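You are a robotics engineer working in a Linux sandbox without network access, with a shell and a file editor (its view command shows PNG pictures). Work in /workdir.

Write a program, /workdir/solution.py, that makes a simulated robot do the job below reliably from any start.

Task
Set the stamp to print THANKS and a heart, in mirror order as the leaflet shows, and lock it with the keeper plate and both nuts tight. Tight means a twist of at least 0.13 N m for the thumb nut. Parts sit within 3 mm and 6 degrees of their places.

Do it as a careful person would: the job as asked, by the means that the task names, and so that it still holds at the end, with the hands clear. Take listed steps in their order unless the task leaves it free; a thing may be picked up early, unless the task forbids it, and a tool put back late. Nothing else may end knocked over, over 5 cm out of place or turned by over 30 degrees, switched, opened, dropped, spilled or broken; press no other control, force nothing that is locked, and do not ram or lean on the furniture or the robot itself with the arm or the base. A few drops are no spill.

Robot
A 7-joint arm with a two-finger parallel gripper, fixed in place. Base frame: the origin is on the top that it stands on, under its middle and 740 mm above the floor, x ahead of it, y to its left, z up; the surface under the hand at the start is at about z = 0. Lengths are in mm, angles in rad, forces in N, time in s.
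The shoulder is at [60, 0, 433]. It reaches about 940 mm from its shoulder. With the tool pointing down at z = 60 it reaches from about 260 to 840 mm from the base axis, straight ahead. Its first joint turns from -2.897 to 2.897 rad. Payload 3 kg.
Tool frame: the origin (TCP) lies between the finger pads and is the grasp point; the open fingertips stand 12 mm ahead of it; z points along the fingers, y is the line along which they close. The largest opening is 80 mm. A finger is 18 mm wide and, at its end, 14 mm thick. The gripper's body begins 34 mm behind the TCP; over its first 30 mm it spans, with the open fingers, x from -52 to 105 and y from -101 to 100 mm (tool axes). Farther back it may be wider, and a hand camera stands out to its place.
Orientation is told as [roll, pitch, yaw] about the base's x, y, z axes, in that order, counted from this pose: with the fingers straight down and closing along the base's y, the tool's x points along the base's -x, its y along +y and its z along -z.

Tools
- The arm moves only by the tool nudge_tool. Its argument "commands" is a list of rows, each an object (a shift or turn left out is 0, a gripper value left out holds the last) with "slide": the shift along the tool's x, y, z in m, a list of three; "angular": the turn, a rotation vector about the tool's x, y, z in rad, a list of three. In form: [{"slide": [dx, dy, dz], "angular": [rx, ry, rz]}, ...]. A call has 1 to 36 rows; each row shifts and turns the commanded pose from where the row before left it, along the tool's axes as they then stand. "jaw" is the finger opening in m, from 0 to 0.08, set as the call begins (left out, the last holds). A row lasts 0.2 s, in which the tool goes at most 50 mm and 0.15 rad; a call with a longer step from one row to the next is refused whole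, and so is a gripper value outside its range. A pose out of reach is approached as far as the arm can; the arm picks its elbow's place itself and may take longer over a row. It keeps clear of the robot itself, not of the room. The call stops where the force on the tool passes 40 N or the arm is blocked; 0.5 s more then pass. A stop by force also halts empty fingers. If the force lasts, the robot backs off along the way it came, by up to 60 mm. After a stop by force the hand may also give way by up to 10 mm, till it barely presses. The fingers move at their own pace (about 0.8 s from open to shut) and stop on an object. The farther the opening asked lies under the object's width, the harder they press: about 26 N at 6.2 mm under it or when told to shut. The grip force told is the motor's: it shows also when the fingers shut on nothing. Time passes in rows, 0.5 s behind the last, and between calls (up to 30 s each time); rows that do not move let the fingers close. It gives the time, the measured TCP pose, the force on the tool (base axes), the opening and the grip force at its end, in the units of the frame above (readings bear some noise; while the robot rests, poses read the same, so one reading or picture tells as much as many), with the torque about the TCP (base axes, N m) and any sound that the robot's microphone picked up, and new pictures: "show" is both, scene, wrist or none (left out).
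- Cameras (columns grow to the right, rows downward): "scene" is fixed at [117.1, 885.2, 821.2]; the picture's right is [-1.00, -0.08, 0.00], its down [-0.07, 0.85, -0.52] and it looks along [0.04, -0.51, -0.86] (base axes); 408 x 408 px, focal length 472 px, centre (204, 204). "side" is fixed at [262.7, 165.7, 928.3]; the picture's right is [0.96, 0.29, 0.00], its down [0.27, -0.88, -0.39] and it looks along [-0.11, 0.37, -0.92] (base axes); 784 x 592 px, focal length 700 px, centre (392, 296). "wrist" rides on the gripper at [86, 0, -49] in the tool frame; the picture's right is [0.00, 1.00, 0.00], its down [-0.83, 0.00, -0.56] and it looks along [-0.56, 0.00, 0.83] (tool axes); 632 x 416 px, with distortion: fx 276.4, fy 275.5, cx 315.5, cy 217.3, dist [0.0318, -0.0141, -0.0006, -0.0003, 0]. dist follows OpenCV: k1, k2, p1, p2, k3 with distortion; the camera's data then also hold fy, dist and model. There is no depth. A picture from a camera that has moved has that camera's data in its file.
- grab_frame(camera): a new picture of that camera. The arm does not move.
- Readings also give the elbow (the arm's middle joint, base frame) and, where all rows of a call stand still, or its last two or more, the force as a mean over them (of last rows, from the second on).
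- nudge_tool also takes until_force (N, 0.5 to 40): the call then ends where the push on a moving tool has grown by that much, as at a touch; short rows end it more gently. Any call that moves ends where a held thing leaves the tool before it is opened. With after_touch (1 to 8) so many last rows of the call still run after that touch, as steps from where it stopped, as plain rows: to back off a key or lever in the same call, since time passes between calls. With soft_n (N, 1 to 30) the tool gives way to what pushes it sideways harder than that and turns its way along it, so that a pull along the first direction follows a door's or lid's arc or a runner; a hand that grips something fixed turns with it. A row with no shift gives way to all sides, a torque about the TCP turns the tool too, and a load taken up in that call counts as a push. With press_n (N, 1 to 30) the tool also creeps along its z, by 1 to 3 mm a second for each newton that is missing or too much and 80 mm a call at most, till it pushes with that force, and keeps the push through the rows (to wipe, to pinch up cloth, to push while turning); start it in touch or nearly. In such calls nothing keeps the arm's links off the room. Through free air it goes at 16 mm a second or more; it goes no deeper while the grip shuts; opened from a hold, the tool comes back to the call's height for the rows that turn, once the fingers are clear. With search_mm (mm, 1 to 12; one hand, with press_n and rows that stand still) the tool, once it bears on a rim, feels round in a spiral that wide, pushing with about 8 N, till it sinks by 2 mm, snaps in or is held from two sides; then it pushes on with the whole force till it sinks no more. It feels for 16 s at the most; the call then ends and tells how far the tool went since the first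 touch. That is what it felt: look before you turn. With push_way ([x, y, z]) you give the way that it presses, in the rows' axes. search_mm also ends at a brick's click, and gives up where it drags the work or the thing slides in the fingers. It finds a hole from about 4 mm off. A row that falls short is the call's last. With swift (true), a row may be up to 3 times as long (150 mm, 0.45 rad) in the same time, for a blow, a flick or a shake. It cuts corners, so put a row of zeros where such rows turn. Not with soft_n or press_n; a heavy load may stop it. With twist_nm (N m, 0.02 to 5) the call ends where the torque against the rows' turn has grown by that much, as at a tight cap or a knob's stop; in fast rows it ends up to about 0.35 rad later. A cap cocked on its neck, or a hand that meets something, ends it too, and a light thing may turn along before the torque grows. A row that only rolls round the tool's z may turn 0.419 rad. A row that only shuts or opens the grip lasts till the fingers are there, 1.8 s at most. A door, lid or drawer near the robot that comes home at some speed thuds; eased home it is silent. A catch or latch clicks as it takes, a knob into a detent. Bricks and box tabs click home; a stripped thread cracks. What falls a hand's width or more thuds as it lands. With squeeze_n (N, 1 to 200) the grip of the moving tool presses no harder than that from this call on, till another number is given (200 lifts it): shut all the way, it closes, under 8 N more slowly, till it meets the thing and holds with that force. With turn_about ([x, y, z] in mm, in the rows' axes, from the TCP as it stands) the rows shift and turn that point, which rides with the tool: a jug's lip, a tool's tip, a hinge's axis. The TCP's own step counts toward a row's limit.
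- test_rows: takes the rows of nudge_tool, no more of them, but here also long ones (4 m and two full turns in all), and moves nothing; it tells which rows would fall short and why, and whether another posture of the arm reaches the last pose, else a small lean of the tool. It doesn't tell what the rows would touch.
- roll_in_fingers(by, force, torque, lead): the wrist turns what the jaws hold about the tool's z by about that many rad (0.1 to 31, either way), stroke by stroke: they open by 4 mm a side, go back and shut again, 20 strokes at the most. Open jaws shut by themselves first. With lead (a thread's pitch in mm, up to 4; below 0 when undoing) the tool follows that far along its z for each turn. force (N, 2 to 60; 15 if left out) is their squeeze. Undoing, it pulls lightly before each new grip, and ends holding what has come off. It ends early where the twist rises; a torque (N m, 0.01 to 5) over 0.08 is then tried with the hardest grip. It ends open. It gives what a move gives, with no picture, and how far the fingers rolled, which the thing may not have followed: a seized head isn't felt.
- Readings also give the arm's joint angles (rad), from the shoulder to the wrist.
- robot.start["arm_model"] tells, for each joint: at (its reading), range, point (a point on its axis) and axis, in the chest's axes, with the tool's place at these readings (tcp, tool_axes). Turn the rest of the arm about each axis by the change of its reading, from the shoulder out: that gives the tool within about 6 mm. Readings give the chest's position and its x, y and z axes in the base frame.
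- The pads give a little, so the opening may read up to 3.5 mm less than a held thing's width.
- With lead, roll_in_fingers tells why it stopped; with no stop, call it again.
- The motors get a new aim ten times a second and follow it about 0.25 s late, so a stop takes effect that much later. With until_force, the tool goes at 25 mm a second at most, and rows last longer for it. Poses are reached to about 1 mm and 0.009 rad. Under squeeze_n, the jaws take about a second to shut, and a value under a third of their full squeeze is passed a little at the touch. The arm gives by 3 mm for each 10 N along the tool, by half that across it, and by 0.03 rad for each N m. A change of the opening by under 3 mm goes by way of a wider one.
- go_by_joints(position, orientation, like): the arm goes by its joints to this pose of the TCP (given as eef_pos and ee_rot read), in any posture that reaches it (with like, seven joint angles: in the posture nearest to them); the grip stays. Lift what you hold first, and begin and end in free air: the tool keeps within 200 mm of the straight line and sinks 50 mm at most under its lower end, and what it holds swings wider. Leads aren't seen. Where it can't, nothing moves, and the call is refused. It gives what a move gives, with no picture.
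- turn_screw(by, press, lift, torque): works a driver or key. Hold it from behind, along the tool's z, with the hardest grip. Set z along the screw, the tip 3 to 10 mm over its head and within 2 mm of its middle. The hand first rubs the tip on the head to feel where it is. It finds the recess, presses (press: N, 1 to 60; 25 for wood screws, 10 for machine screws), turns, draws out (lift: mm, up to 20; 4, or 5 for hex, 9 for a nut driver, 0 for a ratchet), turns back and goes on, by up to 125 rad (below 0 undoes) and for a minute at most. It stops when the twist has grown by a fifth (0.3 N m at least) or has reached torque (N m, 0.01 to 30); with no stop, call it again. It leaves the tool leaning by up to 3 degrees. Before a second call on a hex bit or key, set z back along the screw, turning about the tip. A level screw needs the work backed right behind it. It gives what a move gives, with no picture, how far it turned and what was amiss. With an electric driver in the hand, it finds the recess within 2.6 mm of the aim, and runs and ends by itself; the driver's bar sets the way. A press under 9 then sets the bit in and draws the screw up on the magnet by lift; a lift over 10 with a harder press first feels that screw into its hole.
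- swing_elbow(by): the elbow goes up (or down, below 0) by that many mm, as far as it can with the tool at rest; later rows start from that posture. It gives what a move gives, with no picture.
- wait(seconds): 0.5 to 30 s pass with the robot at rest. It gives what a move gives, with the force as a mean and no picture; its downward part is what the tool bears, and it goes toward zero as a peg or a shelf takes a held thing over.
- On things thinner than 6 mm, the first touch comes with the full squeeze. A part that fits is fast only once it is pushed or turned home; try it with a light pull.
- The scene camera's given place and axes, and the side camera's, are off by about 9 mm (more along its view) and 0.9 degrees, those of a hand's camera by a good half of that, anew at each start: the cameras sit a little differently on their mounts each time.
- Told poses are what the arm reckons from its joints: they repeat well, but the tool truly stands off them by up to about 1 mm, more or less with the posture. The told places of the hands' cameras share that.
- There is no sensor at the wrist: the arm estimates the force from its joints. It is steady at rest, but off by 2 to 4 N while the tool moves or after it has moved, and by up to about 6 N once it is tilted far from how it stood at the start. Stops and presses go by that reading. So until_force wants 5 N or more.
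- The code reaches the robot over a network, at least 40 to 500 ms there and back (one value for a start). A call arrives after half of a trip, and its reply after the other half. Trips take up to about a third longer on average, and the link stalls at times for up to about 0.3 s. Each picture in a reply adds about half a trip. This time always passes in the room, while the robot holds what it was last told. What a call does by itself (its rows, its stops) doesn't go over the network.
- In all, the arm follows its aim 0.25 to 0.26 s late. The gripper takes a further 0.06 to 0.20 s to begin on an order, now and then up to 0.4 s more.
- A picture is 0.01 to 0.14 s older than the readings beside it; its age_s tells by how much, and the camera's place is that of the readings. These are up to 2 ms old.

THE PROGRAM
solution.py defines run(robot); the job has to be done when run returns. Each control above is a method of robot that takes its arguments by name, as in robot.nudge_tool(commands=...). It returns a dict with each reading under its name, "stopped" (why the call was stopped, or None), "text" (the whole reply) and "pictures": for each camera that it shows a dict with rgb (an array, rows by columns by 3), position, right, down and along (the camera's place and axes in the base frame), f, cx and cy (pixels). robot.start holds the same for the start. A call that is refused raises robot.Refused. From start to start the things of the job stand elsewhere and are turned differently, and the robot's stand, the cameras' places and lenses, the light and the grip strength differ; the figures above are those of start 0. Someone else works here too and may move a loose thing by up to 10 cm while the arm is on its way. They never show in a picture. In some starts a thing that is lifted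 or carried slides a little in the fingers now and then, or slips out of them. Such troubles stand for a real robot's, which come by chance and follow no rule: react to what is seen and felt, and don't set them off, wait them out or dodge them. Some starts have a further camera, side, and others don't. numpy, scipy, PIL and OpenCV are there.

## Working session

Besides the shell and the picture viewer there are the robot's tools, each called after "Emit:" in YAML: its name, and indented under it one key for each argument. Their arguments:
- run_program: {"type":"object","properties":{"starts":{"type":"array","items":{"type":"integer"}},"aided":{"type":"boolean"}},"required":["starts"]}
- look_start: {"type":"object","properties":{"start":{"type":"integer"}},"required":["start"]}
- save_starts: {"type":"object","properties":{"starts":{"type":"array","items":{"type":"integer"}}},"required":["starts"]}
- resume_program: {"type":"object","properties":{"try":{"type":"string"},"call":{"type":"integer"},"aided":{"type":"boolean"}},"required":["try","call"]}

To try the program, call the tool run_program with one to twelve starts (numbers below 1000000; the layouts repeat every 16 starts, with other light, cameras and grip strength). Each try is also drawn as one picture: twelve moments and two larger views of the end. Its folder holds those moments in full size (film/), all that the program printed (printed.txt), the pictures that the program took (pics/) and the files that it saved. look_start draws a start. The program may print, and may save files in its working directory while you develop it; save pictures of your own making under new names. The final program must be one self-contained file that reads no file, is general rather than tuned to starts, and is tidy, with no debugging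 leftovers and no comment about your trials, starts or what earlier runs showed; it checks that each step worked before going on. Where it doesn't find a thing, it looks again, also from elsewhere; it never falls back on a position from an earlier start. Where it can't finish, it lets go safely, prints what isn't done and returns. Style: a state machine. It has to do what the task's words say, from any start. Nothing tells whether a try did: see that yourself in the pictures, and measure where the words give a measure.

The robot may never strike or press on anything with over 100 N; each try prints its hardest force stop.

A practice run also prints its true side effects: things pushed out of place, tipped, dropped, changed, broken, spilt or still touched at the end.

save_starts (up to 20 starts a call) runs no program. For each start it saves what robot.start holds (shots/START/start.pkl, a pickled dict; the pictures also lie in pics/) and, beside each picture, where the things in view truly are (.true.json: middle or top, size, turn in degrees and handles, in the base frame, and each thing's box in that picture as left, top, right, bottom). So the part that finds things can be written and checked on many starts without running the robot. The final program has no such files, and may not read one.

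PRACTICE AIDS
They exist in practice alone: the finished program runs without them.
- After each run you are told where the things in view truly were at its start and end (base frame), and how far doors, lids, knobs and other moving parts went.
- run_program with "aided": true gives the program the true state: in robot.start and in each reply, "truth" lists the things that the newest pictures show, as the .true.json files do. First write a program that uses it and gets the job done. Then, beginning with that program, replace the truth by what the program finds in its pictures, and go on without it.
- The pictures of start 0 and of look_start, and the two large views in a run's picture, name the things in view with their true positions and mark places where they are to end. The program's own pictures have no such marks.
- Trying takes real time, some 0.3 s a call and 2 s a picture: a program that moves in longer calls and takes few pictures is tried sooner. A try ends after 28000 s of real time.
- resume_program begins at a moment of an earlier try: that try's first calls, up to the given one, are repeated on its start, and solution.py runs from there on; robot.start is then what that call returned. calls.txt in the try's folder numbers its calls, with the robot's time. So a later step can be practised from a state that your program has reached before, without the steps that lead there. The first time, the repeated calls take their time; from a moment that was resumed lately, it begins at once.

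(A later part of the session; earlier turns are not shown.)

```bash
cd /workdir; ls dev dev/src runs | head -120; wc -l dev/src/*.py; cat dev/src/p3.py
```

```text
dev:
b13.pkl
cal13.pkl
calls.py
ed.py
exp_base.py
fit1.py
fit2.py
glyph0.npy
glyph1.npy
glyph2.npy
glyph3.npy
glyph4.npy
glyph5.npy
glyph6.npy
hook.py
lay.py
leaf0.pkl
leaf1.pkl
leaf10.pkl
leaf11.pkl
leaf2.pkl
leaf3.pkl
leaf4.pkl
leaf5.pkl
leaf6.pkl
leaf7.pkl
leaf8.pkl
leaf9.pkl
lib.py
main.py
meas.py
mk.sh
mos.py
mount13.pkl
old
replay8.py
show.py
showlog.py
src
stats.py
sum.sh
summ.py
t1.py
t10.py
t11.py
t12.py
t13.py
t14.py
t15.py
t16.py
t17.py
t18.py
t19.py
t2.py
t20.py
t21.py
t22.py
t23.py
t24.py
t3.py
t4.py
t5.py
t6.py
t7.py
t8.py
t9.py
x1.py
x2.py
x3.py
x4.py
x5.py
x6.py
x7.py

dev/src:
p1.py
p2.py
p3.py
p4.py

runs:
002_start13
003_start13
004_start13
005_start4
006_start13
007_start0
007_start1
007_start10
007_start11
007_start2
007_start3
007_start4
007_start5
007_start6
007_start7
007_start8
007_start9
008_start13
009_start13
010_start13
011_start13
012_start13
013_start13
014_start13
015_start13
016_start13
017_start13
018_start0
018_start1
018_start2
018_start3
018_start4
018_start5
018_start6
018_start7
019_start0
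019_start1
019_start2
   324 dev/src/p1.py
   503 dev/src/p2.py
   252 dev/src/p3.py
   950 dev/src/p4.py
  2029 total
# ---------------------------------------------------------------------------------------------
# Moving the arm
# ---------------------------------------------------------------------------------------------

SHOULDER = np.array([60.0, 0.0, 433.0])
WRIST_REACH = (240.0, 711.0)           # from the shoulder
YAW_RANGE = (-1.9, 3.45)               # of the tool, counted from its azimuth
TRAVEL_LEVEL = 46.0                    # above all that lies on the table
NO_WALL_WITHIN = 520.0                 # of the shoulder
BRISK, CARRYING, SLOW = 45.0, 24.0, 10.0           # mm for each row
STILL = {'slide': [0, 0, 0]}

HAND = np.vstack([box_points(corners, 26) for corners in (
    box((-28, 28), (-102, 102), (-105, -34)), box((-53, 0), (-30, 30), (-105, -34)),
    box((30, 110), (-24, 24), (-95, -38)))])
LINK_RADII = np.array([48, 48, 55, 55, 45, 48, 60, 65, 65])
ROBOT_BODY = [solid(np.eye(4), box((-210, 146), (-150, 215), (70, 100))),
              solid(np.eye(4), slab(32, 32, 70, 900, -155, 172))]


class Setback(Exception):
    """A step did not work out; the job recovers and tries again."""


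def azimuth(place):
    return np.arctan2(place[1] - SHOULDER[1], place[0] - SHOULDER[0])


def stance_of(pose, middle=None):
    """A tool pose as a stance, with the yaw near `middle`, or else where the last joint allows."""
    turn = pose[:3, :3] @ FINGERS_DOWN
    middle = azimuth(pose[:3, 3]) + np.mean(YAW_RANGE) if middle is None else middle
    return np.r_[pose[:3, 3], np.arctan2(turn[2, 1], turn[2, 2]), -np.arcsin(turn[2, 0]),
                 middle + wrap(yaw_of(turn) - middle)]


def raised(stance, by):
    return stance + (0, 0, by, 0, 0, 0)


def backed(stance, by):
    """The stance drawn back along the fingers."""
    return np.r_[stance[:3] - by * pose_of(stance)[:3, 2], stance[3:]]


def between(start, goal, step, turn):
    """Stances from after the start up to the goal, at most a step and a turn apart."""
    count = max(norm(goal[:3] - start[:3]) / step, norm(goal[3:] - start[3:]) / turn, 1e-6)
    return list(np.linspace(start, goal, int(np.ceil(count)) + 1)[1:])


def spread(way, step, turn):
    return [stance for a, b in zip(way, way[1:]) for stance in between(a, b, step, turn)]


class Skeleton:
    """The arm's joints and links."""

    def __init__(self, reading):
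        model = reading['arm_model']
        self.zero, self.ranges, self.axes = (np.array(model[key]) for key in ('at', 'range', 'axis'))
        self.points = np.array(model['point']) + reading['chest position']
        self.tool = rigid(np.array(model['tcp']) + reading['chest position'])
        self.tool[:3, :3] = np.transpose(model['tool_axes'])

    def chain(self, joints):
        """A point on each joint's axis, each axis, and the tool's pose."""
        moved, points, axes = np.eye(4), [], []
        for point, axis, angle in zip(self.points, self.axes, joints - self.zero):
            points.append(apply(moved, point))
            axes.append(moved[:3, :3] @ axis)
            turn = rigid(turn=angle * axis)
            turn[:3, 3] = point - turn[:3, :3] @ point
            moved = moved @ turn
        return np.array(points), np.array(axes), moved @ self.tool

    def foresee(self, joints, stances):
        """Follows stances by the least motion of the joints, as the arm does. Returns, for each,
        how far the joints are from their ends and the middles of balls that cover the links."""
        spares, balls = [], []
        for stance in stances:
            points, axes, tool = self.chain(joints)
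            wrist, forearm, side = points[4], -axes[4], axes[5]
            balls.append([points[6] - 35 * axes[6], points[6] + 50 * axes[6], wrist, wrist + 75 * side,
                          wrist + 100 * forearm + 75 * side, wrist + 190 * forearm + 50 * side,
                          wrist + 280 * forearm, points[3] + 55 * axes[3], points[3] - 55 * axes[3]])
            spares.append(np.minimum(joints - self.ranges[:, 0], self.ranges[:, 1] - joints).min())
            goal = pose_of(stance)
            miss = np.r_[(goal - tool)[:3, 3] / 1000, cv2.Rodrigues(goal[:3, :3] @ tool[:3, :3].T)[0].ravel()]
            slopes = np.c_[np.cross(axes, tool[:3, 3] - points) / 1000, axes]
            joints = joints + slopes @ np.linalg.solve(slopes.T @ slopes + 1e-5 * np.eye(6), miss)
        return np.array(spares), np.array(balls)


class Arm:
    """Turns stances into rows for the robot, and keeps its readings."""

    def __init__(self, robot):
        self.robot = robot
        self.camera, self.skeleton = Camera(robot.start), Skeleton(robot.start)
        self.read(robot.start)
        self.aim = self.stance

    def read(self, reply):
        self.reply, self.opening = reply, reply['grip_width']
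        self.pose = pose_of(np.r_[reply['eef_pos'], reply['ee_rot']])
        self.joints = q = np.array(reply['joint angles'])
        self.stance = stance_of(self.pose, q[0] + q[2] * np.cos(q[1]) - q[4] * np.cos(q[5]) - q[6])

    def rows(self, stances):
        poses = [pose_of(stance) for stance in (self.aim, *stances)]
        steps = [twist_of(inv(a) @ b) for a, b in zip(poses, poses[1:])]
        return [{'slide': (step[:3] / 1000).tolist(), 'angular': step[3:].tolist()} for step in steps]

    def nudge(self, stances, rests=0, **options):
        """One call of the robot. Returns None, or why it ended early."""
        self.read(self.robot.nudge_tool(commands=self.rows(stances) + [STILL] * rests, **options))
        stop = self.reply['stopped'] or next((key for key in self.reply if 'out of reach' in key), None)
        self.aim = self.stance if stop else stances[-1] if stances else self.aim
        return stop

    def move(self, way, step=BRISK, look=False, turn=0.14, **options):
        """Goes through the stances of a way that should be free; returns a view if asked to."""
        stances = spread([self.aim, *way], step, turn)
        for calls_left in range((len(stances) - 1) // 34, -1, -1):
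            some, stances = stances[:34], stances[34:]
            last = {'show': 'wrist'} if look and not calls_left else {}
            stop = self.nudge(some, rests=int(not calls_left), **options, **last)
            if stop:
                raise Setback(stop)
        return View(self.camera, self.reply) if look else None

    def settle(self, goal, within=0.55):
        """Goes to a nearby stance and trims away what it stands off."""
        self.move([goal], SLOW)
        allowed = np.array([within] * 2 + [max(within, 0.7)] + [0.006] * 3)
        for _ in range(3):
            off = goal - self.stance
            if (np.abs(off) <= allowed).all():
                break
            self.move([self.aim + 0.7 * off * (np.abs(off) > allowed)], SLOW)

    def feel(self, shift, force):
        """Moves by a shift of up to 90 mm, but stops at a touch. Returns whether it touched."""
        stop = self.nudge(between(self.aim, self.aim + np.r_[shift, 0, 0, 0], 2.5, 1)[:36], until_force=force)
        if stop and 'force' not in stop:
            raise Setback(stop)
        return bool(stop)

    def jaws(self, opening, **options):
        self.nudge([], rests=1, jaw=min(opening, 80) / 1000, **options)

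    def look(self):
        self.nudge([], rests=1, show='wrist')
        return View(self.camera, self.reply)

    def can_follow(self, way, room, floor):
        """Whether the arm gets along a way with its joints in range and its links no nearer to
        things than `floor`, or than they are now."""
        spares, balls = self.skeleton.foresee(self.joints, spread([self.stance, *way, way[-1]], 22, 0.08))
        if spares.min() < min(0.05, spares[0] - 0.01):
            return False
        if room.gap(balls, LINK_RADII) < min(floor, room.gap(balls[0], LINK_RADII)) - 3:
            return False
        try:
            verdict = self.robot.test_rows(commands=self.rows(spread([self.aim, *way], 150, 0.6)[:36]))
        except self.robot.Refused:
            return False
        return not any('fall short' in key for key in verdict)


class Room:
    """What the arm has to keep clear of."""

    def __init__(self):
        self.leaflets = []             # (pose, left end, right end)
        self.margin = 28.0             # kept from the leaflets
        self.table = 0.0               # its height
        self.outline = None            # a solid over the table as far as it was seen

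    @property
    def solids(self):
        return [leaflet_solid(*leaflet) for leaflet in self.leaflets]

    @property
    def screens(self):
        """The leaflets and the robot, a little enlarged: nothing is looked for behind these."""
        return grown(self.solids + ROBOT_BODY, 6)

    def gap(self, middles, radii):
        """How far balls are clear of the leaflets and of the table's far edges. A wall may or may
        not stand at such an edge, so reaching over it counts for less."""
        radii, middles = np.broadcast_to(radii, middles.shape[:-1]).ravel(), middles.reshape(-1, 3)
        gaps = distance(middles, self.solids) - radii - self.margin
        if self.outline is not None:
            near = NO_WALL_WITHIN - norm((middles - SHOULDER)[:, :2], axis=1)
            gaps = np.minimum(gaps, np.maximum(-distance(middles, [self.outline]) - radii, near) / 6)
        return gaps.min()

    def slack(self, stance, front):
        """By how much a stance is clear of the room, the robot and the ends of its reach.
        `front` holds points of the fingers and their load, in the tool frame."""
        pose = pose_of(stance)
        place, axis = pose[:3, 3], pose[:3, 2]
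        neck = place - 207 * axis
        inward = SHOULDER - neck - axis * (axis @ (SHOULDER - neck))
        wrist = neck + 88 * inward / norm(inward)
        hand = apply(pose, np.vstack([HAND, front]))
        links = np.array([place - 135 * axis, neck, wrist])
        reach, turn = norm(wrist - SHOULDER), stance[5] - azimuth(place)
        rigid_limits = min(distance(hand, ROBOT_BODY).min() - 4,
                           (distance(links, ROBOT_BODY) - (45, 45, 55)).min(),
                           hand[:len(HAND), 2].min() - self.table - 4, hand[:, 2].min() - self.table + 0.5,
                           reach - WRIST_REACH[0], WRIST_REACH[1] - reach,
                           300 * min(turn - YAW_RANGE[0], YAW_RANGE[1] - turn))
        return min(self.gap(hand, 0), self.gap(links, (48, 55, 70)), 10 * rigid_limits)

    def lifted(self, stance, front):
        """The stance, raised if need be until hand and load pass over what lies on the table."""
        lowest = apply(pose_of(stance), np.vstack([HAND, front]))[:, 2].min()
        return raised(stance, max(self.table + TRAVEL_LEVEL - lowest, 0))

    def ways(self, start, goal, front):
        """Ways from the start to the goal that are free, the plainer ones first. Only near its
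        ends may a way be as tight as they are."""
        first, last = self.lifted(start, front), self.lifted(goal, front)
        ends = [(end[:2], min(self.slack(end, front), 0)) for end in (start, goal, first, last)]

        def is_free(stance):
            floor = min(0, *(slack * (1 - norm(stance[:2] - end) / 120) for end, slack in ends))
            return self.slack(stance, front) > floor - 1.5 and self.lifted(stance, front)[2] < stance[2] + 6

        def drawn_in(stance, radius):
            return np.r_[SHOULDER[:2] + radius * heading(azimuth(stance))[:2], stance[2], 0, 0, stance[5]]

        def turned(stance, like):
            return np.r_[stance[:3], like[3:]]

        for level in (0, 120, 200, 310, 360):
            a, b = (raised(stance, max(level - stance[2], 0)) for stance in (first, last))
            middles = [[], [turned(b, a)], [turned(a, b)]]
            for radius in (460, 380, 560):
                half = drawn_in((a + b) / 2, radius)
                middles += [[half], [drawn_in(a, radius), drawn_in(b, radius)], [turned(half, a), turned(half, b)]]
            for middle in middles:
                middle = [self.lifted(stance, front) for stance in middle]
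                slanting, square = [first, *middle, last], [first, a, *middle, b, last]
                for way in [square, slanting][:1 + bool(level and middle)]:
                    steps = spread(way, 20, 0.15)
                    if all(map(is_free, steps[::4] + steps)):
                        yield [s for s, before in zip([*way, goal], [start, *way]) if (s != before).any()] or [goal]
```

```bash
cd /workdir; sed -n 1,480p dev/src/p4.py
```

```text
# ---------------------------------------------------------------------------------------------
# Grips and viewpoints
# ---------------------------------------------------------------------------------------------

PITCH_RANGE = (-0.42, 0.75)            # of the tool, with its fingertips at the table
PAD = np.array([(x, 0, z) for x in np.arange(-8.5, 9) for z in np.arange(-11.5, 12)])   # 1 mm cells

# Choices for a grip, each with its cost: the height of the fingertips over the part's underside,
# their offset from its middle, how much wider than it they open, and their roll and yaw against it.
SQUARE = {(0, 0): 0}
ASKEW = {(roll, yaw): 12 * abs(roll) + 7 * abs(yaw) for roll in (0, 0.3, -0.3) for yaw in (0, 0.3, -0.3, 0.55, -0.55)}
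GRIP_CHOICES = {
    'block': ({9: 0, 15.5: 1.6, 2: 1}, {-2: 0, 3: 0.2, -7: 1, 7: 1}, {18: 0, 9: 1.1}, ASKEW),
    'nut': ({3: 0}, {0: 0}, {17: 0, 8: 1.1}, SQUARE),
    'plate': ({0.8: 0, 2.3: 1}, {0: 0, 15: 1.5, -15: 1.5}, {17: 0, 9: 1}, SQUARE),
}
HOVER = 50.0                           # from this far back the hand takes its last look at a part


@dataclass(eq=False)
class Grip:
    pose: np.ndarray                   # of the part, or one that is equal to it
    hold: np.ndarray                   # the tool's pose in the part's frame, once it is gripped
    skew: tuple                        # roll and yaw by which the fingers come askew to that
    width: float                       # what the shut fingers read
    opening: float
    direct: bool                       # the part can go to its place in this grip
    cost: float

    @property
    def stance(self):
        return stance_of(self.pose @ self.hold) + (0, 0, 0, self.skew[0], 0, self.skew[1])


def pinch(shape, hold, axis):
    """How wide a part is between pads that close along one of its axes, and the area they press."""
    pad = apply(hold, PAD)
    for corners in sorted(shape.pinches, key=lambda c: (c[0, axis] - c[1, axis], c[0, 2] - c[1, 2])):
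        outside = np.delete(np.maximum(corners[0] - pad, pad - corners[1]), axis, 1).max(1)
        if outside.min() < 2:
            return np.ptp(corners[:, axis]), (outside < 0).sum()
    return 0, 0


def righting(held):
    """The tool's pitch that brings a held part nearest to upright, and the tilt that is left."""
    pitch = np.clip(np.arctan2(held[0, 2], -held[2, 2]), *PITCH_RANGE)
    return pitch, tilt_of(pose_of([0, 0, 0, 0, pitch, 0]) @ held)


def grips_for(part, pitches):
    """The grips on a part, however it lies, with the fingers closing about level."""
    heights, offsets, gaps, skews = GRIP_CHOICES.get(part.name, GRIP_CHOICES['block'])
    extent = np.ptp(np.vstack(part.shape.pinches), axis=0)
    for pose, axis, side, pitch in itertools.product(equal_poses(part), range(3), (1, -1), pitches):
        closing = pose[:3, axis]
        if abs(closing[2]) > 0.35 or extent[axis] > 60:
            continue
        level = np.cross(closing, Z) / norm(closing[:2])
        up = np.cross(level, closing)
        tool = np.eye(4)
        tool[:3, :3] = np.c_[-side * level, side * closing, -up] @ rigid(turn=pitch * Y)[:3, :3]
        underside = np.abs(up @ pose[:3, :3]) @ np.minimum(part.shape.boxes[0][1] - part.shape.boxes[0][0], 30) / 2
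        fingertips = 12 * np.cos(pitch) + 9 * abs(np.sin(pitch))
        tilt = righting(inv(tool) @ pose)[1]
        for height, offset in itertools.product(heights, offsets):
            tool[:3, 3] = part.middle + offset * level + (height + fingertips - underside) * up
            hold = inv(pose) @ tool
            width, area = pinch(part.shape, hold, axis)
            if area < 45:
                continue
            direct = axis == 1 and not pitch and tilt_of(pose) < (0.25 if part.name == 'plate' else 0.12) \
                and (part.name not in GLYPHS or (offset == -2 and height > 8))
            cost = heights[height] + offsets[offset] + 3 * abs(pitch) + 4 * abs(closing[2]) + 14 * tilt + 150 / area
            for gap, skew in itertools.product(gaps, skews):
                opening = (width if pose[2, 2] > 0.95 else extent[axis] - 3) + gap + 15 * max(map(abs, skew))
                plain = direct and not any(skew)
                yield Grip(pose, hold, skew, width, opening, plain, cost + gaps[gap] + skews[skew] + 8 * (not plain))


def stood_up(pose, level):
    """A leaning pose, set upright at a level."""
    axis = np.cross(pose[:3, 2], Z)
    turned = rigid(turn=axis * tilt_of(pose) / (norm(axis) + 1e-9)) @ pose
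    return upright(*pose[:2, 3], level, yaw_of(turned))


def settled(thing, table):
    """A measured pose with the noise taken out: level if nearly so, and on the table if near it.
    A nut looks alike from both sides and all round; it is taken as upward, with its y level."""
    pose = thing.pose
    if thing.name == 'nut':
        pose = pose @ rigid(NUT_HIGH * Z, np.pi * X) if pose[2, 2] < 0 else pose
        pose = pose @ rigid(turn=np.arctan2(pose[2, 1], pose[2, 0]) * Z)
    if tilt_of(pose) < (0.03 if thing.name == 'plate' else 0.1):
        pose = stood_up(pose, pose[2, 3])
    height = Thing(thing.name, pose).corners[:, 2].min() - table
    return rigid(-height * (height < 2.5) * Z) @ pose


def viewpoints(camera, point, away, pitches):
    """Stances from which the hand camera has the point just above the middle of its picture."""
    for pitch, turn in itertools.product(pitches, np.linspace(*YAW_RANGE, 15)[1:-1]):
        stance = np.array([0, 0, 0, 0, pitch, azimuth(point) + turn])
        stance[:3] = point - apply(pose_of(stance) @ camera.mount, away * np.array([0, -0.08, 1]))
        yield stance


# ---------------------------------------------------------------------------------------------
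# The job
# ---------------------------------------------------------------------------------------------

BLOCK_PITCH = 18.1
ENTRY_GAP = 2.5                        # a block goes in this far from its neighbour, then slides up
AIMS = ((0, 0), (0, 0), (0, 0.85), (0, -0.85), (-0.85, 0), (0.85, 0))    # of attempts to set a part
NUT_START = 25.1                       # height of a nut's underside where it meets the thread
NUT_SEAT = FRAME_TOP + PLATE_THICK
NUT_HOLD = 15.0                        # height of the TCP over a gripped nut's underside
NUT_OPENING = 29.0
THREAD_PITCH = 1.0
TIGHT = 0.13                           # N m
LIGHT_GRIP, TWIST_GRIP, FULL_GRIP = 10, 25, 200    # N
PATIENCE = 90                          # states that one step of the leaflet may take
CLOSE_VIEW = 270.0                     # a camera this near tells glyphs and edges for sure
SURE = 0.65                            # support of a model that fits what is there
LEAFLET_MARGIN = 14.0                  # once the camera is calibrated
LEAST_SLACK = -22.0                    # where nothing else will do, the hand feels its way this close


class State(Enum):
    SURVEY = auto()
    CALIBRATE = auto()
    CHOOSE = auto()
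    APPROACH = auto()
    SEARCH = auto()
    EXAMINE = auto()
    GRIP = auto()
    PUT_ASIDE = auto()
    SET_BLOCK = auto()
    SET_PLATE = auto()
    SET_NUT = auto()
    RUN_DOWN = auto()
    TIGHTEN = auto()
    INSPECT = auto()
    RECOVER = auto()
    GIVE_UP = auto()
    END = auto()


class Job:
    """Each state is the method of its name, and returns the next state."""

    def __init__(self, robot):
        self.robot, self.arm, self.room = robot, Arm(robot), Room()
        self.camera = self.arm.camera
        self.pairs = []                # stereo pairs of the survey
        self.frame = self.plate = self.rest = None
        self.bare = None               # a grid, and each cell's distance from clutter
        self.loose = []                # blocks and nuts that lie about
        self.lumps = []                # things that could be a part that has tumbled
        self.clutter = []              # places of such things before anything was touched
        self.built = {}                # glyph, 'plate' or a stud's x: the part's pose in the frame
        self.twists = {}               # for each tight nut, the twist measured on it
        self.wanted = self.stud = self.part = self.plan = None
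        self.held = None               # the pose, in the tool frame, of the part in the fingers
        self.spot = None               # a point to examine, and from how far
        self.begin_step()

    def begin_step(self):
        self.effort = self.attempts = 0
        self.last_seen = None          # where the wanted part was
        self.searched = []             # spots examined since then
        self.failed_grips = []
        self.bites = []                # twists measured on the nut in hand
        return State.CHOOSE

    def run(self, state=State.SURVEY):
        while state is not State.END:
            dbg('STATE', state.name, self.wanted, self.arm.reply['clock'])
            self.effort += 1
            try:
                following = getattr(self, state.name.lower())()
            except (Setback, self.robot.Refused) as trouble:
                print(f'{state.name} ({self.wanted}): {trouble}')
                dbg('SETBACK', trouble)
                self.effort += 4
                following = State.END if state is State.GIVE_UP else State.RECOVER
            state = State.GIVE_UP if self.effort > PATIENCE and following is not State.END else following

    # -- what is where ------------------------------------------------------------------------

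    def built_things(self):
        return [Thing(key if key in SHAPES else 'nut', self.frame.pose @ pose) for key, pose in self.built.items()]

    def fixtures(self):
        """The frame, the plate's rest, and the plate while it lies about."""
        away = 'plate' in self.built or (self.wanted == 'plate' and self.held is not None)
        return [self.frame, self.rest] + [self.plate] * (not away)

    def obstacles(self, but=None):
        things = self.fixtures() + self.built_things() + self.loose + self.lumps
        return solids_of(thing for thing in things if thing is not but)

    def warm_solids(self):
        return solids_of(t for t in [self.rest, *self.built_things(), *self.loose] if t.name != 'plate')

    def load_solids(self, view):
        return [] if self.held is None else Thing(self.part.name, view.tool @ self.held).solids

    def measure(self, view, thing):
        """Fits a loose part to a close view, and returns the support."""
        level = tilt_of(thing.pose) < 1e-3
        others = solids_of(t for t in self.fixtures() + self.built_things() if t is not thing)
        seen = fit([view], thing, LEVEL if level else NEARBY, others + self.load_solids(view))
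        dbg('   measure', thing.name, seen.pose[:3, 3], np.degrees(yaw_of(seen.pose)), np.degrees(tilt_of(seen.pose)), seen.support)
        thing.measured = seen.support > SURE
        if thing.measured:
            thing.pose = stood_up(seen.pose, thing.place[2]) if level else seen.pose
            thing.seen_from = norm(view.eye - thing.place)
        return seen.support * thing.measured

    def merge(self, view, grid, screens, known, found):
        """Joins things found in a view to those known, keeping of each the better sighting.
        Returns all of them, and those that this view has measured."""
        support = {thing: 0 for thing in found}
        for thing in found:
            stands_clear = not hidden(thing.place[None] + Z, view.eye, solids_of(self.fixtures()))[0]
            if thing.name != 'lump' and thing.seen_from < CLOSE_VIEW and stands_clear:
                support[thing] = self.measure(view, thing)
        kept = []
        for old in known:
            away = norm(view.eye - old.place)
            twins = [new for new in found if norm((new.middle - old.middle)[:2]) < 17]
            around = old.middle + box_points(slab(11, 11, 0, 10), 99)
            if away < CLOSE_VIEW and view.sees(around, screens).all() and grid.covers(old.place, 25):
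                best = max((support[new] for new in twins), default=0)
                support[old] = self.measure(view, old) if old.measured else 0
                keep = support[old] > best + 0.02
            else:
                moved = old.measured and any(new.measured and new.name == old.name != 'nut' for new in found)
                keep = not moved and all(old.seen_from < away and not new.measured for new in twins)
            if keep:
                kept.append(old)
                found = [new for new in found if new not in twins]
        return kept + found, [thing for thing in kept + found if support.get(thing)]

    def note(self, view):
        """Updates the loose parts and the lumps from a view. Returns the parts that it measured."""
        screens = self.room.screens + grown(solids_of(self.built_things()), 2) + self.load_solids(view)
        grid, level = Grid(view.ground(600), min(view.eye[2], 420), 1), self.room.table
        found = find_blocks(view, grid, level, screens) + find_nuts(view, grid, level, screens)
        self.loose, measured = self.merge(view, grid, screens, self.loose, found)
        self.loose = [thing for thing in self.loose if thing.measured or thing.seen_from > 0.8 * CLOSE_VIEW]
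        screens = self.room.screens + self.load_solids(view)
        lumps = find_lumps(view, grid, level, screens + grown(self.warm_solids(), 4))
        lumps, _ = self.merge(view, grid, screens, self.lumps, lumps)
        self.lumps = [lump for lump in lumps if all(norm((lump.middle - t.middle)[:2]) > 17 for t in self.loose)]
        dbg('   lumps', [t.place[:2].round().astype(int).tolist() for t in self.lumps])
        return measured

    def refit_frame(self, view):
        """Corrects the frame's pose from a view; false if it isn't where it was."""
        covers = self.room.screens + self.obstacles(but=self.frame) + self.load_solids(view)
        seen = fit([view], self.frame, (1.5, 1.5, 0.05, 1e-4, 1e-4, 0.02), covers, reach=5)
        dbg('   refit frame', twist_of(inv(self.frame.pose) @ seen.pose) * (1, 1, 1, 57, 57, 57), seen.support)
        if seen.support > 0.42:
            self.frame.pose = stood_up(seen.pose, self.room.table)
        return seen.support > 0.42

    def locate_frame(self):
        """Looks at the whole frame, wherever near its last place it now stands."""
        for away in (220, 330):
            view = self.look_at(self.frame.place, away) or self.arm.look()
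            if self.refit_frame(view):
                return view
            yaws = yaw_of(self.frame.pose) + np.arange(-np.pi / 2, np.pi / 2, 0.035)
            score, pose = find_outline(view, 'frame', self.room.table, self.frame.place, 130, self.room.screens, yaws)
            before, self.frame.pose = self.frame.pose, pose
            if score > 0.4 and self.refit_frame(view):
                return view
            self.frame.pose = before
        raise Setback('the frame is not where it was')

    def place_of(self, key):
        """Where a part belongs, as a pose in the frame."""
        if key == 'plate':
            return rigid(FRAME_TOP * Z)
        if key not in GLYPHS:
            return rigid((self.stud, 0, NUT_START) if key == 'nut' else (key, 0, NUT_SEAT))
        x = POCKET_END - BLOCK_LONG / 2 - 0.1 - BLOCK_PITCH * GLYPHS.index(key)
        if key == GLYPHS[-1] and GLYPHS[-2] in self.built:
            x = (self.built[GLYPHS[-2]][0, 3] - BLOCK_LONG / 2 - POCKET_END) / 2
        return rigid((x, 0, POCKET_FLOOR))

    def misplaced(self, view, keys):
        """Measures built parts in a view; returns the keys of those that are not in their places."""
        things, wrong = dict(zip(self.built, self.built_things())), []
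        for key in keys:
            thing = things[key]
            others = solids_of(t for t in things.values() if t is not thing) + self.frame.solids[1:]
            leeway = (1.5, 1, 0.05, 1e-3, 1e-3, 0.03) if key in GLYPHS else (1.5, 1.5, 2, 0.03, 0.03, 0.02)
            seen = fit([view], thing, leeway, others + self.room.screens)
            local = inv(self.frame.pose) @ seen.pose
            off = Thing(thing.name, local).corners - Thing(thing.name, self.place_of(key)).corners
            dbg('   built', key, twist_of(local) * (1, 1, 1, 57, 57, 57), norm(off, axis=1).max(), seen.support)
            in_the_way = key == GLYPHS[-2] and GLYPHS[-1] not in self.built and off[:, 0].mean() < -1.1
            if seen.support < 0.55 or norm(off, axis=1).max() > 3.4 or in_the_way:
                wrong.append(key)
            else:
                self.built[key] = stood_up(local, self.place_of(key)[2, 3])
        return wrong

    def verify(self, view, keys):
        """Like `misplaced`, but looks a second time before it doubts a part."""
        wrong = self.misplaced(view, keys) if self.refit_frame(view) else keys
        return self.misplaced(self.locate_frame(), wrong) if wrong else []

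    def lose(self, place):
        """Notes that the wanted part is not where it should be, and was last at this place."""
        self.last_seen, self.searched = np.r_[place[:2], self.room.table + 12], []

    # -- getting about ------------------------------------------------------------------------

    def front(self, opening=None, spacing=30):
        """Points on the fingers and on their load, in the tool frame."""
        points = [box_points(corners, spacing) for corners in finger_boxes(opening or self.arm.opening)]
        if self.held is not None:
            points += [apply(self.held, box_points(corners, spacing)) for corners in self.part.shape.boxes]
        return np.vstack(points)

    def way_to(self, goal, onward=(), opening=None):
        """A way to the goal that is free and that the arm can follow, and then onward; or None."""
        front = self.front(opening)
        floor = min(0, *(self.room.slack(stance, front) for stance in (goal, *onward)))
        for way in itertools.islice(self.room.ways(self.arm.stance, goal, front), 8 * (floor >= LEAST_SLACK)):
            if self.arm.can_follow([*way, *onward], self.room, floor):
                return way
        return None

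    def follow(self, way, look=False, **options):
        """Moves along a way; warily, if it begins or ends near a leaflet or a wall."""
        if min(self.room.gap(apply(pose_of(end), HAND), 0) for end in (self.arm.aim, way[-1])) < -4:
            options['until_force'] = 12
        return self.arm.move(way, BRISK if self.held is None else CARRYING, look, **options)

    def go(self, goal, look=False, **options):
        way = self.way_to(goal)
        if way is None:
            raise Setback('no free way')
        return self.follow(way, look, **options)

    def look_at(self, point, away, yaw=None, pitches=(0.15, 0.45, -0.15), unlike=()):
        """A view of a point from the free stance whose yaw is nearest to the one given, and from
        elsewhere than the views `unlike`; or None."""
        front, options = self.front(), []
        for stance in viewpoints(self.camera, point, away, pitches):
            stance = self.room.lifted(stance, front)
            eye = (pose_of(stance) @ self.camera.mount)[:3, 3]
            slack = self.room.slack(stance, front)
            if slack > 0 and not hidden(point[None] + 10 * Z, eye, self.room.screens)[0]:
                turn = stance[5] - self.arm.stance[5] if yaw is None else wrap(stance[5] - yaw)
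                alike = sum(max(130 - norm(eye - view.eye), 0) for view in unlike)
                options.append((abs(turn) + 2 * abs(stance[4] - pitches[0]) - min(slack - 4, 0) + alike / 20, stance))
        for _, stance in sorted(options, key=lambda option: option[0])[:10]:
            way = self.way_to(stance)
            if way is not None:
                return self.follow(way, look=True)
        return None

    def draw_back(self, by, look=False):
        return self.follow([backed(self.arm.aim, by)], look)

    # -- states: finding out how things stand -------------------------------------------------

    def survey(self):
        """Looks over the table from above the leaflets, until frame, plate and a leaflet are found."""
        self.arm.move([np.r_[self.arm.aim[:2], 400, self.arm.aim[3:]]], jaw=0.004)
        scene = self.robot.start['pictures']['scene']
        middle = scene['position'] - scene['along'] * scene['position'][2] / scene['along'][2]
        bearing, radius, best, done = azimuth(middle), 430.0, {}, []
        for count, offset in enumerate((0, 0, -0.5, 0.5, -1.0, 1.0, -1.5, 1.5, -2.0, 2.0)):
            station = np.clip(bearing + offset, -2.3, 1.85)
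            if count >= 4 and len(best) == 2 and self.room.leaflets:
                break
            if all(abs(station - other) > 0.22 for other in done):
                done.append(station)
                self.pairs.append(self.stereo_pair(station, radius + 4 * (self.effort % 11)))
            if count >= 3:
                self.room.leaflets = find_leaflets(self.pairs)
                best = self.find_frame_and_plate()
            elif not count:
                score, pose = find_outline(self.pairs[-1][0], 'plate', REST_TOP, self.pairs[-1][0].ground(600), 340)
                if score > 0.6:
                    bearing = azimuth(pose[:3, 3]) + 0.1
                    radius = np.clip(norm((pose[:3, 3] - SHOULDER)[:2]), 430, 500)
        if len(best) < 2:
            raise Setback('frame and plate were not both found')
        self.frame, self.plate = best['frame'], best['plate']
        dbg('   found', self.frame.place, self.plate.place, [(p[:2, 3].round(), round(np.degrees(yaw_of(p))), round(l), round(r)) for p, l, r in self.room.leaflets])
        return State.CALIBRATE

    def stereo_pair(self, bearing, radius):
        def stance(bearing, radius):
            return np.r_[SHOULDER[:2] + radius * heading(bearing)[:2], 400, 0, 0.3, bearing]

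        arc = [stance(b, radius) for b in np.linspace(azimuth(self.arm.aim), bearing, 5)[1:]]
        way = [s + (self.arm.aim - stance(azimuth(self.arm.aim), radius)) * share
               for s, share in zip(arc, (0.75, 0.5, 0.25, 0))]
        return self.arm.move(way, look=True), self.arm.move([stance(bearing, radius + 60)], look=True)

    def find_frame_and_plate(self):
        found = {}
        for name, z in (('plate', REST_TOP), ('frame', 0)):
            screens = grown(self.room.solids + solids_of(found.values()), 10)
            score, pose = max((find_outline(view, name, z, view.ground(600), 340, screens) for view, _ in self.pairs),
                              key=lambda match: match[0])
            dbg('   outline', name, score, pose[:3, 3])
            if score > 0.6:
                found[name] = Thing(name, pose)
        return found

    def calibrate(self):
        """Views the frame from all sides to learn how the camera sits, then maps the table."""
        far = [view for pair in self.pairs for view in pair]
        turns = [yaw_of(self.frame.pose) + quarter * np.pi / 2 for quarter in range(4)]
        turns.sort(key=lambda yaw: stance_of(upright(*self.frame.place, yaw) @ rigid(turn=np.pi * Y))[5])
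        near = [self.look_at(self.frame.place, 200, yaw, pitches) or self.arm.look()
                for yaw, pitches in zip(turns, itertools.cycle([(0, 0.3), (0.4, 0.15)]))]
        self.room.table, agreeing = calibrate(self.camera, far + near, [self.frame, self.plate], self.room.screens)
        dbg('   mount', self.camera.mount[:3, 3], self.room.table, agreeing, self.frame.place, np.degrees(yaw_of(self.frame.pose)))
        if agreeing < 5:
            raise Setback('the views of the frame do not agree')
        self.camera.mount_error, self.room.margin = 1.0, LEAFLET_MARGIN
        self.room.leaflets = find_leaflets(self.pairs) or self.room.leaflets
        dbg('   leaflets', [apply(p, [(l, 0, 0), (r, 0, 0)])[:, :2].round().ravel() for p, l, r in self.room.leaflets])
        if self.room.leaflets:
            pose, *_ = min(self.room.leaflets, key=lambda l: distance(self.frame.place[None], [leaflet_solid(*l)])[0])
            if np.cos(yaw_of(pose) - yaw_of(self.frame.pose)) < 0:
                self.frame.pose = self.frame.pose @ FLIP
        self.rest = Thing('rest', self.plate.pose @ rigid(-REST_TOP * Z))
        self.map_table(far)
        for view in far + near:
            self.note(view)
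        self.clutter = [thing.place for thing in self.loose + self.lumps if not thing.measured]
        dbg('   loose', [(t.name, t.place[:2].round().tolist(), bool(t.measured)) for t in self.loose])
        return self.begin_step()

    def map_table(self, views):
        patches = [view.flatten(Grid(self.frame.place, 200, 4), 0, self.room.screens) for view in views]
        self.camera.table_colour += np.median(np.vstack([colours[seen] for colours, seen in patches]), 0)
        grid = Grid(self.frame.place, 700, 4)
        seen, bare = np.sum([bare_table(view, grid, self.room.screens) for view in views], 0)
        bare = cv2.morphologyEx(((bare > 0) & (2 * bare >= seen)).astype(np.uint8), cv2.MORPH_OPEN, np.ones((3, 3)))
        regions = cv2.connectedComponents(bare)[1]
        around = apply(self.frame.pose, rectangle(160, 70, 0, 10)[0])
        table = np.isin(regions, grid.read(regions, around)) & (bare > 0)
        self.bare = grid, grid.step * cv2.distanceTransform(table.astype(np.uint8), cv2.DIST_L2, 5)
        if table.sum() > 1000:
            self.room.outline = np.insert(ConvexHull(grid.place(*np.nonzero(table))).equations, 2, 0, axis=1)

    def steps_left(self):
        return [key for key in (*GLYPHS, 'plate') if key not in self.built] \
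            + [stud for stud in (STUD_X, -STUD_X) if stud not in self.twists]

    def choose(self):
        """Takes up the next step of the leaflet that is not done."""
        if not self.steps_left():
            return State.INSPECT
        step = self.steps_left()[0]
        self.wanted, self.stud = (step, None) if step in SHAPES else ('nut', step)
        return State.RUN_DOWN if step in self.built else State.APPROACH

    def search(self):
        """Picks the next spot to look at for the wanted part: where it was, things that are not
        made out yet, and then the whole table."""
        centre = self.frame.place if self.last_seen is None else self.last_seen
        spots = [(0, centre, 245)] * (self.last_seen is not None)
        for thing in self.loose + self.lumps:
            was_there = self.last_seen is not None and any(norm(thing.place - old) < 25 for old in self.clutter)
            if not thing.measured and self.wanted != 'plate':
```

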